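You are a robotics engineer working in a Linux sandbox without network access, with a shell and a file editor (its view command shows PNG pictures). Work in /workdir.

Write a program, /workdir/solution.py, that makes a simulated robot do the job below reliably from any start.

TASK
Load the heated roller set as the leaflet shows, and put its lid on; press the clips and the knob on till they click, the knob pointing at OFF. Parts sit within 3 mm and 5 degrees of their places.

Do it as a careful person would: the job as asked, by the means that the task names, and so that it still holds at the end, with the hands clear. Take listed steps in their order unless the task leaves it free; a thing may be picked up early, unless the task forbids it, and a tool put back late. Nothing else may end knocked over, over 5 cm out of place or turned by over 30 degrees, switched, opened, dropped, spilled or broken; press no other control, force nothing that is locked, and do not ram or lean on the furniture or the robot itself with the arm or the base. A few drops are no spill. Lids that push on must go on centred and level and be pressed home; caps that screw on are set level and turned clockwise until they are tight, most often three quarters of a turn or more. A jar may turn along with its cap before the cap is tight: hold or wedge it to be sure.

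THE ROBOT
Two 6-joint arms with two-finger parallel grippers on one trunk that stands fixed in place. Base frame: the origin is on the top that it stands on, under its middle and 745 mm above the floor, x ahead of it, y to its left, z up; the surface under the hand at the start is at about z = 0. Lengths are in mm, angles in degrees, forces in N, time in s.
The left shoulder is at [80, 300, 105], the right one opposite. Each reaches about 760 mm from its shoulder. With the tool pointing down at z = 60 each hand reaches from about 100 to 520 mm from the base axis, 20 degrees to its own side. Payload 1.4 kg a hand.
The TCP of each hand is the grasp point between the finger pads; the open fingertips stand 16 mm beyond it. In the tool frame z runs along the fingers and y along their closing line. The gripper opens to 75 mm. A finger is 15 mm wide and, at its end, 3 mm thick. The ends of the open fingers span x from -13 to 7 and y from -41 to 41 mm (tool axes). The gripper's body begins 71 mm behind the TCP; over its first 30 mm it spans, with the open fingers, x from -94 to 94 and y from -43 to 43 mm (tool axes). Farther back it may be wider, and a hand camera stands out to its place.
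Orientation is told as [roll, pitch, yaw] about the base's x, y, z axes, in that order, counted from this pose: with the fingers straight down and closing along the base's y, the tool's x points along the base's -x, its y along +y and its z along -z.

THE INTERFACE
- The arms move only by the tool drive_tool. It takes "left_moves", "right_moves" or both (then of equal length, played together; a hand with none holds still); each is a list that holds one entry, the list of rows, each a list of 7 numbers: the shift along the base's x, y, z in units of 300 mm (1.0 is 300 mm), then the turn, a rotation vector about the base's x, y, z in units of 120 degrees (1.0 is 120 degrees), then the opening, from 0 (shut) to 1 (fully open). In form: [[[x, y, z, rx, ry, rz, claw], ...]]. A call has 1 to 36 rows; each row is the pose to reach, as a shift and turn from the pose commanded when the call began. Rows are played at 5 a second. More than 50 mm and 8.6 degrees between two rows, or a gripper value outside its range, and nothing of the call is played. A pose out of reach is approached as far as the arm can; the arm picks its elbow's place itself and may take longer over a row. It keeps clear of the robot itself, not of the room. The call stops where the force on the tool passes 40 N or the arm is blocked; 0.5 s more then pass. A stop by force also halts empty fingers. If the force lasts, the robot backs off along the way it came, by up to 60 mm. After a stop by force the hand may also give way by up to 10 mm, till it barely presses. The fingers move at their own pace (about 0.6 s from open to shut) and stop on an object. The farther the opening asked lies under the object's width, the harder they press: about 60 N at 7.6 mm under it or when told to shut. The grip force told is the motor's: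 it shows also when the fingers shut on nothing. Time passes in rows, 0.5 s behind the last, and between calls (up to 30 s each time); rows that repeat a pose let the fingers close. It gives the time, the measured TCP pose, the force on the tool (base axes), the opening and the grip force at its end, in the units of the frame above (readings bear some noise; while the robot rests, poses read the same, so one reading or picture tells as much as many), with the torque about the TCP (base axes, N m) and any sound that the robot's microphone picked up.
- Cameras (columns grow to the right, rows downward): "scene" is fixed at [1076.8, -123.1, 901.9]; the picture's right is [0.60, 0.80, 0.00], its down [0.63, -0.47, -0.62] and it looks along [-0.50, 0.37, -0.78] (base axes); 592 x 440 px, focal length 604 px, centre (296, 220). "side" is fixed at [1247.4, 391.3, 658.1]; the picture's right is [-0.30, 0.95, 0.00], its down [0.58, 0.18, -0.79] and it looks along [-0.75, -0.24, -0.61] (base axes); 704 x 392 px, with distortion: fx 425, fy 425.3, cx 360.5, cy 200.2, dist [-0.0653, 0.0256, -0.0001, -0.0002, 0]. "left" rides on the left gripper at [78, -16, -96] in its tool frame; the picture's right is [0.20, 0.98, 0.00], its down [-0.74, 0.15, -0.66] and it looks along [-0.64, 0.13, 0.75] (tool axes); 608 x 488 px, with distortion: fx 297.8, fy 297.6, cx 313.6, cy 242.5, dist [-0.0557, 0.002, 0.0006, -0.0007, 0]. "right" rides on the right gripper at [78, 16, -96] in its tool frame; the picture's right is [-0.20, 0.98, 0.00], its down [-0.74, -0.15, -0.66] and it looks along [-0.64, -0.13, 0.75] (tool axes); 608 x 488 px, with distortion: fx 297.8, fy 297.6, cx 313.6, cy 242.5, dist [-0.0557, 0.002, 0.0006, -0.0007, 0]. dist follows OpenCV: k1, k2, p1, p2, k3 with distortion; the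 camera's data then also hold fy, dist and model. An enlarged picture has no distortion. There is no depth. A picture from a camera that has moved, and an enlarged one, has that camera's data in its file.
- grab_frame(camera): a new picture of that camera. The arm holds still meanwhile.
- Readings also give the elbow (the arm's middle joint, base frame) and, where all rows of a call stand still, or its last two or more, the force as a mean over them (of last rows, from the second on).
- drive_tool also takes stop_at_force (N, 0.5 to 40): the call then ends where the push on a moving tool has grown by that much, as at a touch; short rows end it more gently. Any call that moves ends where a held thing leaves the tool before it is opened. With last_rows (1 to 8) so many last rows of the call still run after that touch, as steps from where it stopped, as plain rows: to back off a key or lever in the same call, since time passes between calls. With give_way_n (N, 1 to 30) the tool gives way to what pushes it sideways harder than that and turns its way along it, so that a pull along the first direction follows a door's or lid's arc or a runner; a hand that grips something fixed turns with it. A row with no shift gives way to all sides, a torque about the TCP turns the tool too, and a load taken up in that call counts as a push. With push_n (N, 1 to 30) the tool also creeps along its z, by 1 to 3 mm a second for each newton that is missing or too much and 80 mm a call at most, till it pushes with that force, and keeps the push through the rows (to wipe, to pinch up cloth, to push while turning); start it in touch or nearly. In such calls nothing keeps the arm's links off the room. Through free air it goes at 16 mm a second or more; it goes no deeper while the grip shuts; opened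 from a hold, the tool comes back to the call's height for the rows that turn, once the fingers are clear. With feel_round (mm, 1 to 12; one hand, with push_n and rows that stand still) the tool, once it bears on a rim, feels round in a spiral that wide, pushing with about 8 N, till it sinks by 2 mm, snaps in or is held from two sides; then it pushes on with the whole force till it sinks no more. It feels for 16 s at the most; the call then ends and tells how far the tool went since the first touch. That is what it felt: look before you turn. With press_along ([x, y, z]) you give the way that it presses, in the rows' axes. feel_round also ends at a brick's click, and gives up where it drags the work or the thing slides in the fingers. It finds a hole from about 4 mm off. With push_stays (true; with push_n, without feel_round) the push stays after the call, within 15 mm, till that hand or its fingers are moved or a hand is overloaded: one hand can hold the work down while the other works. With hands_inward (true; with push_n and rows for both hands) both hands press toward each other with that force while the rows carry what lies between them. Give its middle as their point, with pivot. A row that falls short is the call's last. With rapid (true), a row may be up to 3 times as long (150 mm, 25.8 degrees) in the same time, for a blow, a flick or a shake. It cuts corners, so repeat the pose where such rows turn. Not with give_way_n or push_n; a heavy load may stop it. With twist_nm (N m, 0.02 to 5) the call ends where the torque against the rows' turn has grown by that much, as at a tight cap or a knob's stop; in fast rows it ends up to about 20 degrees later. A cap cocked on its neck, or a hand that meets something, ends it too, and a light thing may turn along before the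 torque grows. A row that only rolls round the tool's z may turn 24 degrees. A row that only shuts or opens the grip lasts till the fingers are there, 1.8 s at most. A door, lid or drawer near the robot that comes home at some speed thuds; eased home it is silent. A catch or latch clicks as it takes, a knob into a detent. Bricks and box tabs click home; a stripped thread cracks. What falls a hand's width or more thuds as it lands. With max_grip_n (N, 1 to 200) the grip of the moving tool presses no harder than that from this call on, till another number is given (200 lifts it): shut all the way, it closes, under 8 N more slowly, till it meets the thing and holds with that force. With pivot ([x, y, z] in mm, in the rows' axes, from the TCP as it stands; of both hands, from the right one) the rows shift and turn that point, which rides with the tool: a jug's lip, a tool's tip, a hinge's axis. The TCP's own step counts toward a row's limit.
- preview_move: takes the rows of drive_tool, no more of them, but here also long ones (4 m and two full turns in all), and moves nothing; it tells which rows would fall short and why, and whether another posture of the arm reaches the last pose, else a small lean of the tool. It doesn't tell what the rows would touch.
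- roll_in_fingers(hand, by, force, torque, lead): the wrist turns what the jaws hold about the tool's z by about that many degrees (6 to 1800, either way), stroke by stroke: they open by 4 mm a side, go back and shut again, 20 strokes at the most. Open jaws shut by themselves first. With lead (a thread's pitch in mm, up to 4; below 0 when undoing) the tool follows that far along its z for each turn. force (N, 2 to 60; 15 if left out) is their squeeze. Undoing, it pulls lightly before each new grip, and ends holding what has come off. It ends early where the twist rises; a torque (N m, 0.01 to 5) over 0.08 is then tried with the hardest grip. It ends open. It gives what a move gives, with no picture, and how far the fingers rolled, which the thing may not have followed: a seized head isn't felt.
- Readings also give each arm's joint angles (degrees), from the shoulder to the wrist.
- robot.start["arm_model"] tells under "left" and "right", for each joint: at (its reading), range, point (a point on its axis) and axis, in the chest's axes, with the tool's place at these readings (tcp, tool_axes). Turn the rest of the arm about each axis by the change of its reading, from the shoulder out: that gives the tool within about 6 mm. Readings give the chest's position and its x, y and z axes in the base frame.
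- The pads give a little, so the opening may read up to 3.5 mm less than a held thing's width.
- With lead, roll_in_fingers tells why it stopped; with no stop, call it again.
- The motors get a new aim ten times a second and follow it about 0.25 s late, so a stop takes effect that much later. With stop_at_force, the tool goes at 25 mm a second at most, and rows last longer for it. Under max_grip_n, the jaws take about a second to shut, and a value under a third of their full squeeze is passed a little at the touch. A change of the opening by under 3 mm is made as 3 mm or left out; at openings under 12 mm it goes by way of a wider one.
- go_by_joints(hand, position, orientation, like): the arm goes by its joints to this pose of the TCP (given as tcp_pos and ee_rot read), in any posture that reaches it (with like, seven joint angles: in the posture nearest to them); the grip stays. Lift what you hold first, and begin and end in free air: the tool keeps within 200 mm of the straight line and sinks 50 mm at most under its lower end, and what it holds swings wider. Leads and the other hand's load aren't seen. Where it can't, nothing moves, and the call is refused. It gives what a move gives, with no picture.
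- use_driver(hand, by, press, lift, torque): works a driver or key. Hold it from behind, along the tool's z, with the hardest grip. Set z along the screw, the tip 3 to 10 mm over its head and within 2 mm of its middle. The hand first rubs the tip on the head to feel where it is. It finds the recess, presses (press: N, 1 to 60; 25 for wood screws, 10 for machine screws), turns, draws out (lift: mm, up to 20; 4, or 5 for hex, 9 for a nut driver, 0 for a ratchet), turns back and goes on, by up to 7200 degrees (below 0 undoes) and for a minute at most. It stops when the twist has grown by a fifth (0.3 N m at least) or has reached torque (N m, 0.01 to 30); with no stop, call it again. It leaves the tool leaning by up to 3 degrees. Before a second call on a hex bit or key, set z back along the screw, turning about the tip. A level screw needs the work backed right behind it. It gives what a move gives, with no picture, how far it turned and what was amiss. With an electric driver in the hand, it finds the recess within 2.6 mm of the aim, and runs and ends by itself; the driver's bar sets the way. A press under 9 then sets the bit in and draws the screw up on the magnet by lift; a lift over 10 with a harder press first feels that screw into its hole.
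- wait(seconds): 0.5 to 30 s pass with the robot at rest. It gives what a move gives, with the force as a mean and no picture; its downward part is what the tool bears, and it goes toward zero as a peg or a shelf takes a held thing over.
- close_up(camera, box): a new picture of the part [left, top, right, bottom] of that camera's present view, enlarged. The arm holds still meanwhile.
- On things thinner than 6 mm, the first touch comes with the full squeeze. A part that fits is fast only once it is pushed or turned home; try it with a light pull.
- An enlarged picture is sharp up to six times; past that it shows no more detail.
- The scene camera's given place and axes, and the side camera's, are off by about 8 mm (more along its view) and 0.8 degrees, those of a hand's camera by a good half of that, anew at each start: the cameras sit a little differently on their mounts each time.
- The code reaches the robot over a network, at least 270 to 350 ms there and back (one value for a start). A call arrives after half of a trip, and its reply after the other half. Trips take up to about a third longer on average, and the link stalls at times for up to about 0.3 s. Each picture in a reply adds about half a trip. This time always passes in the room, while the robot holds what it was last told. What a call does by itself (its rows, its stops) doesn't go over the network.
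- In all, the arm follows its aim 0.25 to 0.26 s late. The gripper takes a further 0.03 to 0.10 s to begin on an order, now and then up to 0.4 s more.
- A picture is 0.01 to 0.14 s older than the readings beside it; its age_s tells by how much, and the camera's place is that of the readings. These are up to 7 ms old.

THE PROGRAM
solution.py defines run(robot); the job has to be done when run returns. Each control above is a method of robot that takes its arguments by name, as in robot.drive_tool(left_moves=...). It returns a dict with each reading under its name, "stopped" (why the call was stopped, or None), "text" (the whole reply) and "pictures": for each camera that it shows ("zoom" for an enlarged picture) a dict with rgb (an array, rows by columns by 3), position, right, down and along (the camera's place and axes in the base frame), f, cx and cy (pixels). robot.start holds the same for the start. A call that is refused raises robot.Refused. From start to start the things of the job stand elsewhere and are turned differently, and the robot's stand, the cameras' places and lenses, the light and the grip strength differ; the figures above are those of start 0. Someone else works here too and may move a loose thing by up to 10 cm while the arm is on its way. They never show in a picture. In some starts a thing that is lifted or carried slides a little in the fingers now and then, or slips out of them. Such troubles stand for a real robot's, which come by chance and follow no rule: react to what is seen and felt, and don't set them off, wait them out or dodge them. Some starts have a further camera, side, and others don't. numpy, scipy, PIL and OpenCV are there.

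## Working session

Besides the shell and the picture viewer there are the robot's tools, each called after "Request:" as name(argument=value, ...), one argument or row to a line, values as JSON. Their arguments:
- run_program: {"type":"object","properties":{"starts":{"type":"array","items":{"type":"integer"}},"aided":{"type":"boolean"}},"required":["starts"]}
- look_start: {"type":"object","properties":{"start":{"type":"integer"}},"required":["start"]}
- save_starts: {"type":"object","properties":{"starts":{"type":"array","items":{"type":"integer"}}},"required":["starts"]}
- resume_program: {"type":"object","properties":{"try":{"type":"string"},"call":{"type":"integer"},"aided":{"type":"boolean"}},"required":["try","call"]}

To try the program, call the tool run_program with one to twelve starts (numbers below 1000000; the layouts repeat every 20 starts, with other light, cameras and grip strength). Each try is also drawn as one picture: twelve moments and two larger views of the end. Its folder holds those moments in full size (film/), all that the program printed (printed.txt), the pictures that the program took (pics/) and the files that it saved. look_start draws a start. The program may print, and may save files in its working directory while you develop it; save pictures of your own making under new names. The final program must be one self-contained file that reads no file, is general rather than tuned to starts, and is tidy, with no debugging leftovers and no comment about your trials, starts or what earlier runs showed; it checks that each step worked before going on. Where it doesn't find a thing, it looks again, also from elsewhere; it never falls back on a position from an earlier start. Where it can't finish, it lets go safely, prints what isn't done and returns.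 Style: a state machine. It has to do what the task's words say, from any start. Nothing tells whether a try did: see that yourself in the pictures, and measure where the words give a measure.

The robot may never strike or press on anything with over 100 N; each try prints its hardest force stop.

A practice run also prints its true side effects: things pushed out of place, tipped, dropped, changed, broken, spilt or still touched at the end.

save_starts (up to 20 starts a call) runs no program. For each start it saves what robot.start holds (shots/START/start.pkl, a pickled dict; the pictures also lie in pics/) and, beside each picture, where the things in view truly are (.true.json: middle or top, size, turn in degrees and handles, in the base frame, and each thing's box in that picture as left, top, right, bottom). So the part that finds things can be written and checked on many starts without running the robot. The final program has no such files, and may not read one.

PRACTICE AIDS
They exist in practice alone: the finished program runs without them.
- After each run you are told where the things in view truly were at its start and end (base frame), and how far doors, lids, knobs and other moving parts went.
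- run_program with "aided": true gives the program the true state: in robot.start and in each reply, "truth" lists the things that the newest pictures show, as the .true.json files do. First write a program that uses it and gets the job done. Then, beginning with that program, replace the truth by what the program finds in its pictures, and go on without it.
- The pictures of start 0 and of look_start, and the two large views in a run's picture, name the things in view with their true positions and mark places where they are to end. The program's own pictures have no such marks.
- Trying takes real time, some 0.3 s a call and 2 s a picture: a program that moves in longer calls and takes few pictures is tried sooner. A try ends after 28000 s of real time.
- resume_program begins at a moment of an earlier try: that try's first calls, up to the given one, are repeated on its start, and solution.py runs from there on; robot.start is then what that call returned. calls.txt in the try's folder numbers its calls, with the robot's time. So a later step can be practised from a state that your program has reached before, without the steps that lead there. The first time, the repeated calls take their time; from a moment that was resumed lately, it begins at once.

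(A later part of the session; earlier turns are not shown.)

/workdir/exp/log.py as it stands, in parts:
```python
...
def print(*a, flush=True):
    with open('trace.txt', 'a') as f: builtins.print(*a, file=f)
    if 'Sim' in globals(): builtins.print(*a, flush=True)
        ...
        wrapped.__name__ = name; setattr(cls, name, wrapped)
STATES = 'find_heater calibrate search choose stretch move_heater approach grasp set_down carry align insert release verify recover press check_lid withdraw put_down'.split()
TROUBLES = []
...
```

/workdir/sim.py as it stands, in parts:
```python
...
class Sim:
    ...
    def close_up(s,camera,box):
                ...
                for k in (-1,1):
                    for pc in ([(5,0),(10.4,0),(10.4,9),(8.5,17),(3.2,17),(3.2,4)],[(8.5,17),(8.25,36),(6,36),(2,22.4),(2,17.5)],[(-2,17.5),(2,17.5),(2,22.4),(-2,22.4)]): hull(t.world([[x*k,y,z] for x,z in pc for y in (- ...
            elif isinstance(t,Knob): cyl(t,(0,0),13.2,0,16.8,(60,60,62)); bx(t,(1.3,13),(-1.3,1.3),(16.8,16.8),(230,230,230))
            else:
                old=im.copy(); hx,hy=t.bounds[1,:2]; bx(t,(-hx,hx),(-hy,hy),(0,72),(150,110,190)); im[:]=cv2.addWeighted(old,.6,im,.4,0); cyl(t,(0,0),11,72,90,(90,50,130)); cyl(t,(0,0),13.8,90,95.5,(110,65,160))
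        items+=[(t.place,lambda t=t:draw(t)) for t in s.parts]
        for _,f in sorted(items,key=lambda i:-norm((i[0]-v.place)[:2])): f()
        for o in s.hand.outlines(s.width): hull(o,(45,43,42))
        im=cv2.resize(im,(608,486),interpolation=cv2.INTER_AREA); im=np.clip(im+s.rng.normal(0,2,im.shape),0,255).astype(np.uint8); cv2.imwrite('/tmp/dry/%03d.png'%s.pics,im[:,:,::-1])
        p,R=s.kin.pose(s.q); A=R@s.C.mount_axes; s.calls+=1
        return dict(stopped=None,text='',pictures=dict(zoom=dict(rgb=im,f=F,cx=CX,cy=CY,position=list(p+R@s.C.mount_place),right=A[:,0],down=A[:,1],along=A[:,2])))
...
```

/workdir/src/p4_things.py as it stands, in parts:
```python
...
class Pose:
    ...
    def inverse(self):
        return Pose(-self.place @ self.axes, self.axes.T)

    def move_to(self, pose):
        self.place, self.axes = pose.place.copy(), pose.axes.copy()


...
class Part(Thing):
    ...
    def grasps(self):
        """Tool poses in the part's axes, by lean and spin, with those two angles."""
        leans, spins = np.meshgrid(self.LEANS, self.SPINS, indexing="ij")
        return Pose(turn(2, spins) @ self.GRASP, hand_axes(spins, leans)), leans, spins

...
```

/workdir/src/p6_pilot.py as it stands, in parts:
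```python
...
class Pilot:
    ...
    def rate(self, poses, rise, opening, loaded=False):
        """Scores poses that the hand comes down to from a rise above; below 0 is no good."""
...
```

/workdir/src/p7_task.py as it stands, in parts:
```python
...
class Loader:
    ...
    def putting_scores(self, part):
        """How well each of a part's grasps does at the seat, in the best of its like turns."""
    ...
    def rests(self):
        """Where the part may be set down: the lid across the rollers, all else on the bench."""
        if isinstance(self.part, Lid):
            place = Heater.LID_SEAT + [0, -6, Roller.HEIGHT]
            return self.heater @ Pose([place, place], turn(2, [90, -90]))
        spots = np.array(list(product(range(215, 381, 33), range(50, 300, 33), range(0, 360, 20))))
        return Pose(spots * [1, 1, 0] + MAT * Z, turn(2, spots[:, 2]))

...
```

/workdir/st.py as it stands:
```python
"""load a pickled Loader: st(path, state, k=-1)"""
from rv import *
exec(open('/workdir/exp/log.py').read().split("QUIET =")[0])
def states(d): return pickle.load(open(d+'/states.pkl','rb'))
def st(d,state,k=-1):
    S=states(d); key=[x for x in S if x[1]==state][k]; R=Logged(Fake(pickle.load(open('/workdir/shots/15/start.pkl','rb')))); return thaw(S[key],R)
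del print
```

```bash
cd /workdir && grep -v -E "look #|fit " /tmp/o.txt | cut -c1-150 | awk '/grasp knob/ {on=1} on' | head -50; grep -c set_down /tmp/o.txt; cat > t1.py <<'E'
from st import *
ld=st('/tmp/dry','set_down',0 if len(sys.argv)<2 else int(sys.argv[1])); pilot,part=ld.pilot,ld.part; print(part.name); rests=ld.rests()
print(pilot.rate(rests @ part.hold.inverse() + 14 * Z, 30, part.width + 16, loaded=True))
put=ld.putting_scores(part); print(put[:,:36]); part.move_to(rests[0]); g,l,s=part.grasps(); print(pilot.rate(part@g,38,42))
E
timeout 100 python3 t1.py -1
```

```text
   SIM grasp knob [-125.  145.    9.] side 0.0 lean 16 heading -107
[370 668s] carry
[373 672s] align
[377 678s] insert
inserted [ 0.4 -0.2  0.6] 1.0
pushed 12 [-0.6  0.1  0.7] [ 0.7 -0.   0.3] False
SOUND 381 snap
pushed 22 [-0.6  0.1  0.7] [ 0.7 -0.   0.3] True
[382 687s] release
   SIM released knob off [0.5 0.7 2.1] tilt 0.6 yaw -1.4 t 687
   SIM touch knob [432.  214.   52.5] -1.6 call 383
[384 690s] verify
seated knob 1.0 0.69 [ 1.1 -1.5 -1.7] [-0.9 -0.9  1. ]
[386 690s] choose
[386 690s] stretch
stretch 768.8477004627462 46 (82.0, 0.0, 4.0, 4.5, 6.563574984234805)
[388 696s] move_heater
   SIM grasp medium roller [-40.    0.   51.2] side 0.1 lean 60 heading 0
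   SIM released medium roller off [0. 0. 0.] tilt 0.0 yaw 0.0 t 720
[403 727s] choose
[403 727s] stretch
stretch 767.9701403742243 0 (82.0, 0.0, 4.0, 4.5, 6.979978941461056)
stretch 764.5901409165846 0 (82.0, 0.0, 4.0, 4.5, 3.0612986591377194)
[410 743s] grasp
   SIM grasp lid [320.3  40.2   9. ] side 0.7 lean 82 heading -9
[412 747s] carry
[412 747s] set_down
set_down: there is no room to set the lid down
[412 747s] recover
[413 750s] carry
[413 750s] set_down
set_down: there is no room to set the lid down
[413 750s] recover
[414 752s] carry
[414 752s] set_down
set_down: there is no room to set the lid down
[414 752s] recover
[415 754s] carry
[415 754s] set_down
set_down: there is no room to set the lid down
[415 754s] recover
[416 755s] carry
[416 755s] set_down
set_down: there is no room to set the lid down
[416 755s] recover
[417 757s] carry
[417 757s] set_down
set_down: there is no room to set the lid down
[417 757s] recover
[418 759s] carry
27
lid
[-100.    50.3]
[[-100.  -100.  -100.  -100.  -100.  -100.  -100.  -100.  -100.  -100.  -100.  -100.  -100.  -100.  -100.  -100.  -100.  -100.  -100.  -100.  -100.  -100.  -100.  -100.  -100.  -100.  -100.  -100.
  -100.  -100.  -100.  -100.  -100.  -100.  -100.  -100. ]
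 [  45.8 -100.  -100.  -100.  -100.  -100.  -100.  -100.  -100.  -100.  -100.  -100.  -100.  -100.  -100.  -100.  -100.  -100.  -100.  -100.  -100.  -100.  -100.  -100.  -100.  -100.  -100.  -100.
    43.9   46.    47.6   48.6   49.3   49.4   48.6   47.5]
 [  50.9   50.6   48.4   45.4 -100.  -100.  -100.  -100.  -100.  -100.  -100.  -100.  -100.  -100.  -100.  -100.  -100.  -100.  -100.  -100.  -100.  -100.  -100.  -100.  -100.  -100.    46.    48.8
    50.4   50.7   51.1   51.4   51.8   51.9   51.6   51.2]
 [  50.8   50.5   50.1   49.8   48.1   43.8 -100.  -100.  -100.  -100.  -100.  -100.  -100.  -100.  -100.  -100.  -100.  -100.  -100.  -100.  -100.  -100.  -100.  -100.    44.8   48.8   49.7   50.
    50.3   50.7   51.    51.4   51.7   51.9   51.5   51.2]]
[[-100.  -100.  -100.  -100.  -100.  -100.  -100.  -100.  -100.  -100.  -100.  -100.  -100.  -100.  -100.  -100.  -100.  -100.  -100.  -100.  -100.  -100.  -100.  -100.  -100.  -100.  -100.  -100.
  -100.  -100.  -100.  -100.  -100.  -100.  -100.  -100.  -100.  -100.  -100.  -100.  -100.  -100.  -100.  -100.  -100.  -100.  -100.  -100.  -100.  -100.  -100.  -100.  -100.  -100.  -100.  -100.
  -100.  -100.  -100.  -100.  -100.  -100.  -100.  -100.  -100.  -100.  -100.  -100.  -100.  -100.  -100.  -100. ]
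 [-100.  -100.  -100.  -100.  -100.  -100.  -100.  -100.  -100.  -100.  -100.  -100.  -100.  -100.  -100.  -100.  -100.  -100.  -100.  -100.  -100.  -100.  -100.  -100.  -100.  -100.  -100.  -100.
  -100.  -100.  -100.  -100.  -100.  -100.  -100.  -100.  -100.  -100.  -100.  -100.  -100.  -100.  -100.  -100.  -100.  -100.  -100.  -100.  -100.  -100.  -100.  -100.  -100.  -100.  -100.  -100.
  -100.  -100.  -100.  -100.  -100.  -100.  -100.  -100.  -100.  -100.  -100.  -100.  -100.  -100.  -100.  -100. ]
 [-100.  -100.  -100.  -100.  -100.  -100.  -100.  -100.  -100.  -100.  -100.  -100.  -100.  -100.  -100.  -100.  -100.  -100.  -100.  -100.  -100.  -100.  -100.  -100.  -100.  -100.  -100.  -100.
  -100.  -100.  -100.  -100.  -100.  -100.  -100.  -100.  -100.  -100.  -100.  -100.  -100.  -100.  -100.  -100.  -100.  -100.    44.9   47.1   48.6   49.7   50.3   50.3   49.4   48.1   46.3   43.8
  -100.  -100.  -100.  -100.  -100.  -100.  -100.  -100.  -100.  -100.  -100.  -100.  -100.  -100.  -100.  -100. ]
 [-100.  -100.  -100.  -100.  -100.  -100.  -100.  -100.  -100.  -100.  -100.  -100.  -100.  -100.  -100.  -100.  -100.  -100.  -100.  -100.  -100.  -100.  -100.  -100.  -100.  -100.  -100.  -100.
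  -100.  -100.  -100.  -100.  -100.  -100.  -100.  -100.  -100.  -100.  -100.  -100.  -100.  -100.  -100.    42.6   46.6   49.5   50.4   50.7   51.1   51.4   51.8   51.9   51.5   51.2   50.8   50.5
    48.4   45.  -100.  -100.  -100.  -100.  -100.  -100.  -100.  -100.  -100.  -100.  -100.  -100.  -100.  -100. ]]
```

```bash
cd /workdir && wc -l src/*.py && cat src/p1_kin.py src/p2_arm.py
```

```text
  130 src/p1_kin.py
  133 src/p2_arm.py
  251 src/p3_vision.py
  317 src/p4_things.py
  203 src/p5_calibration.py
  276 src/p6_pilot.py
  603 src/p7_task.py
 1913 total
"""Loads the heated roller set with the left arm: rollers, clips, knob, lid.

Lengths are in mm, angles in degrees and forces in N.
"""
from functools import cached_property, partial
from itertools import product

import cv2
import numpy as np
from scipy.spatial.transform import Rotation

X, Y, Z = np.eye(3)


def turn(axis, degrees):
    """Rotation matrices about the x, y or z axis (0, 1, 2)."""
    angle = np.radians(degrees)
    i, j = (axis + 1) % 3, (axis + 2) % 3
    m = np.zeros(np.shape(angle) + (3, 3))
    m[..., axis, axis] = 1
    m[..., i, i] = m[..., j, j] = np.cos(angle)
    m[..., j, i] = np.sin(angle)
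    m[..., i, j] = -np.sin(angle)
    return m


def spin(vector):
    """Rotation matrix of a rotation vector."""
    return cv2.Rodrigues(np.radians(np.asarray(vector, float)))[0]


def spin_of(matrix):
    return Rotation.from_matrix(matrix).as_rotvec(degrees=True)


def hand_axes(heading, lean, roll=0.0):
    """Tool axes with the fingers leaning toward a heading and the camera under them."""
    return turn(2, heading) @ turn(1, 180 - np.asarray(lean, float)) @ turn(2, roll)


def bearing(vector):
    return np.degrees(np.arctan2(vector[1], vector[0]))


def wrap(degrees, period=360):
    return (degrees + period / 2) % period - period / 2


def norm(vectors):
    return np.linalg.norm(vectors, axis=-1)


class Kinematics:
    """Closed-form kinematics of the left arm, measured off the robot's own model."""

    USED = [0, 1, 3, 4, 5, 6]
    MASSES = np.array([1.2, 1.0, 0.45, 1.1])

    def __init__(self, start):
        model = start["arm_model"]["left"]
        at = np.array(model["at"])[self.USED]
        chest = np.array(start["chest position"])
        points = np.array(model["point"])[self.USED] + chest
        self.limits = np.array(model["range"])[self.USED] + [3, -3]
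        self.base = points[0] * [1, 1, 0]
        flat = (points - self.base) @ turn(2, -at[0])
        self.shoulder = flat[1] * [1, 0, 1]
        upper, fore, wrist = np.diff(flat[1:5], axis=0)
        self.bend = bearing(fore[[2, 0]]) - at[1] - at[2]
        along = turn(1, at[1:4].sum())[:, 2]
        self.links = np.array([norm(upper), norm(fore), wrist @ along])
        pivot = self.base + turn(2, -at[0]) @ (flat[3] + self.links[2] * along)
        self.tool = np.array(model["tool_axes"]) @ (np.array(model["tcp"]) + chest - pivot)
        self.limits[2, 0] = 5 - self.bend

    def chain(self, q):
        """The six joints' points and axes, and the tool's place and axes."""
        yaw = turn(2, -q[..., 0])
        pitch = np.cumsum(q[..., 1:4], -1) + [0, self.bend, 0]
        steps = self.links[:, None] * turn(1, pitch)[..., 2]
        flat = np.concatenate([0 * steps[..., :1, :], np.cumsum(steps, -2)], -2) + self.shoulder
        joints = self.base + flat @ np.swapaxes(yaw, -1, -2)
        wrist = yaw @ turn(1, pitch[..., 2])
        axes = wrist @ turn(0, 90 - q[..., 4]) @ turn(2, -q[..., 5])
        side = yaw[..., 1]
        lines = np.stack([-yaw[..., 2], side, side, side, -wrist[..., 0], -axes[..., 2]], -2)
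        points = joints[..., [0, 0, 1, 2, 3, 3], :]
        points[..., 0, :] = self.base
        return points, lines, joints[..., 3, :] + axes @ self.tool, axes

    def pose(self, q):
        return self.chain(q)[2:]

    def jacobian(self, q, point=None):
        """Shift of a point on the tool, and the tool's turn, for a degree of each joint."""
        points, lines, place, _ = self.chain(q)
        point = place if point is None else point
        return np.vstack([np.radians(np.cross(lines, point - points)).T, lines.T])

    def weight(self, q):
        """The torque of the arm's own weight about each joint, in N m."""
        points, lines, _, axes = self.chain(q)
        middles = np.stack([points[..., 1:3, :].mean(-2), points[..., 2:4, :].mean(-2),
                            points[..., 4, :], points[..., 4, :] + 40 * axes[..., 2]], -2)
        arms = middles[..., None, :, :] - points[..., :, None, :]
        levers = (np.cross(arms, -Z) * lines[..., :, None, :]).sum(-1)
        carried = np.arange(4) >= np.array([0, 0, 1, 2, 3, 3])[:, None]
        return 0.00981 * (levers * carried) @ self.MASSES

    def solve(self, place, axes, margin=0):
        """Joint angles for tool poses, and by how much (mm or degrees) each is out of reach."""
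        pivot = place - axes @ self.tool - self.base
        yaw = -np.degrees(np.arctan2(pivot[..., 1], pivot[..., 0]))
        m = turn(2, yaw) @ axes
        pitch = np.degrees(np.arctan2(m[..., 0, 2], m[..., 2, 2]))
        pitch = wrap(pitch - 150) + 150
        upper, fore, wrist = self.links
        out = norm(pivot[..., :2]) - self.shoulder[0] - wrist * np.sin(np.radians(pitch))
        up = pivot[..., 2] - self.shoulder[2] - wrist * np.cos(np.radians(pitch))
        span = np.hypot(out, up)
        elbow = np.arccos(np.clip((span ** 2 - upper ** 2 - fore ** 2) / (2 * upper * fore), -1, 1))
        elbow = np.maximum(elbow, np.radians(self.limits[2, 0] + self.bend + margin))
        reached = np.array([fore * np.sin(elbow), upper + fore * np.cos(elbow)])
        shoulder = np.degrees(np.arctan2(out, up) - np.arctan2(*reached))
        elbow = np.degrees(elbow) - self.bend
        q = np.stack([yaw, shoulder, elbow, pitch - shoulder - elbow,
                      90 + np.degrees(np.arcsin(np.clip(m[..., 1, 2], -1, 1))),
                      -np.degrees(np.arctan2(m[..., 1, 0], m[..., 1, 1]))], -1)
        kept = np.clip(q, *self.limits.T)
        return kept, abs(span - np.hypot(*reached)) + abs(q - kept).max(-1)


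class Interrupted(Exception):
    """A step did not go as planned; the state machine decides what comes next."""


class HeaterLost(Interrupted):
    """The heater is not where it was."""


class Arm:
    """Drives the soft joints, adding to each aim what friction will take off it.

    All joint angles here are readings, not true angles.
    """

    STIFFNESS = np.radians([80, 80, 80, 10, 10, 10])
    FRICTION = np.array([[0.6, 0.25, 0.05, 1.0, 1.1, 0.8], [0.6, 0.75, 0.5, 1.0, 1.1, 0.8]])
    FRICTION_PER_LOAD = np.array([0, 0.13, 0.15, 0.2, 0.2, 0.2])
    SCATTER = np.array([0.07, 0.2, 0.35, 0.25, 0.12, 0.13])
    LAG_ROWS = np.array([0.3, 0.3, 0.3, 0.7, 0.7, 0.7])
    MAX_OPENING = 75.0

    def __init__(self, robot):
        self.robot = robot
        self.kin = Kinematics(robot.start)
        self.friction = self.FRICTION.copy()
        self.opening, self.payload = self.MAX_OPENING, 0.0
        self.clicked = False
        self.read(robot.start)
        self.aim = self.q
        self.aim_known = False

    def read(self, reply):
        self.width = reply["left_gripper_width"]
        self.force = np.array(reply["left_contact_force"])
        self.reply = reply
        self.clicked |= any(word in str(reply.get("heard")) for word in ("snap", "click"))
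        rough = np.array(reply["left_joint angles"])[self.kin.USED]
        self.q = self.sharpen(rough, reply["left_tcp_pos"], self.kin.pose(rough)[1], 1.0)

    def sharpen(self, q, place, axes, trust):
        """Joint angles near q that fit a reported tool pose."""
        for _ in range(2):
            now, now_axes = self.kin.pose(q)
            scale = np.repeat([0.3, 1 / trust], 3)
            jacobian = self.kin.jacobian(q) * scale[:, None]
            miss = np.r_[place - now, spin_of(axes @ now_axes.T)] * scale
            q = q + np.linalg.solve(jacobian.T @ jacobian + 0.3 * np.eye(6), jacobian.T @ miss)
        return q

    def strides(self, path, shift):
        """The length of each step of a joint path in rows that shift the tool so far at most."""
        places, axes = self.kin.pose(path)
        swings = norm(spin_of(axes[1:] @ np.swapaxes(axes[:-1], 1, 2)))
        return np.maximum(norm(np.diff(places, axis=0)) / shift, swings / 7.2)

    def send(self, aims):
        """Plays joint aims as rows; returns why the arm was stopped, if it was."""
        rows = [self.aim]
        for aim in np.clip(aims, *self.kin.limits.T):
            parts = int(10.6 * self.strides(np.linspace(rows[-1], aim, 13), 42).max()) + 1
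            rows += list(np.linspace(rows[-1], aim, parts + 1)[1:])
        for first in range(1, len(rows), 36):
            chunk = np.array(rows[first:first + 36])
            origin, origin_axes = self.kin.pose(self.aim)
            places, axes = self.kin.pose(chunk)
            table = np.c_[(places - origin) / 300, spin_of(axes @ origin_axes.T) / 120,
                          np.full(len(chunk), self.opening / self.MAX_OPENING)]
            self.read(self.robot.drive_tool(left_moves=[table.tolist()]))
            self.aim = chunk[-1]
            if self.reply["stopped"] or "out of reach" in self.reply["text"]:
                self.aim, self.aim_known = self.q, False
                return self.reply["stopped"] or "a pose was out of reach"
        return None

    def anchor(self, q):
        """Goes to q by an absolute order, after which the aim is known again."""
        place, axes = self.kin.pose(q)
        angles = Rotation.from_matrix(axes @ turn(1, 180)).as_euler("xyz", degrees=True)
        self.read(self.robot.go_by_joints(hand="left", position=place.tolist(),
                                          orientation=angles.tolist()))
        self.aim, self.aim_known = q, True

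    def load(self):
        """The torque that the arm's weight and the motors leave on each joint's friction."""
        return self.kin.weight(self.q) - self.STIFFNESS * (self.aim - self.q)

    def offsets(self, q, ways, push):
        """What to add to the aim for joints to slide their ways (0: to rest) and to push."""
        grown = self.FRICTION_PER_LOAD * abs(self.kin.weight(q))
        rising, falling = self.friction[0] + grown, self.friction[1] + grown
        points, lines, place, _ = self.kin.chain(q)
        torque = np.cross(lines, place[..., None, :] - points) @ (push + self.payload * Z) / 1000
        return (rising - falling) / 2 + ways * (rising + falling) / 2 + torque / self.STIFFNESS

    def follow(self, path, push=0 * Z, learn=False):
        """Follows joint angles, one row each, and comes to rest with the joints unstrained.

        In free air it may learn from how far each joint fell short.
        """
        path = np.vstack([self.q, path])
        steps = np.diff(path, axis=0)
        way, run, ways = np.zeros(6), np.zeros(6), []
        for step in steps:
            run = np.where(step * run > 0, run + step, step)
            way = np.where(abs(run) > 0.05, np.sign(run), way)
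            ways.append(way)
        leads = self.LAG_ROWS * (steps[1:] + steps[:-1]) / 2
        rows = np.vstack([path[0], path[1:-1] + leads, [path[-1]] * 4])
        ways = np.array([ways[0], *ways, way, way, 0 * way])
        stopped = self.send(rows + self.offsets(rows, ways, push))
        if learn and not stopped:
            joints = np.flatnonzero(abs(run) > (0.05 if len(steps) == 1 else 1))
            short = np.clip((path[-1] - self.q) * way, -0.6, 0.6)
            stuck = (self.q - path[0]) * way < 0.04
            gain = np.where(stuck, 1, 0.35 if len(steps) == 1 else 0.15)
            self.friction[(way[joints] < 0).astype(int), joints] += (gain * short)[joints]
            self.friction = np.clip(self.friction, self.FRICTION - 0.7, self.FRICTION + 0.9)
        return stopped

    def paced(self, path, speed, ease=False):
        """Resamples a dense joint path into rows, at a tool speed in mm a row."""
        total = np.r_[0, np.cumsum(self.strides(path, speed) + 1e-6)]
        shares = np.ones(int(np.ceil(total[-1] + ease)))
        if ease:
            shares[-2:] = [0.65, 0.3][-len(shares):]
        marks = np.cumsum(shares) / shares.sum() * total[-1]
        return np.stack([np.interp(marks, total, joint) for joint in path.T], -1)

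    def grip(self, opening):
        self.opening = float(np.clip(opening, 0, self.MAX_OPENING))
        self.send([self.aim])
```

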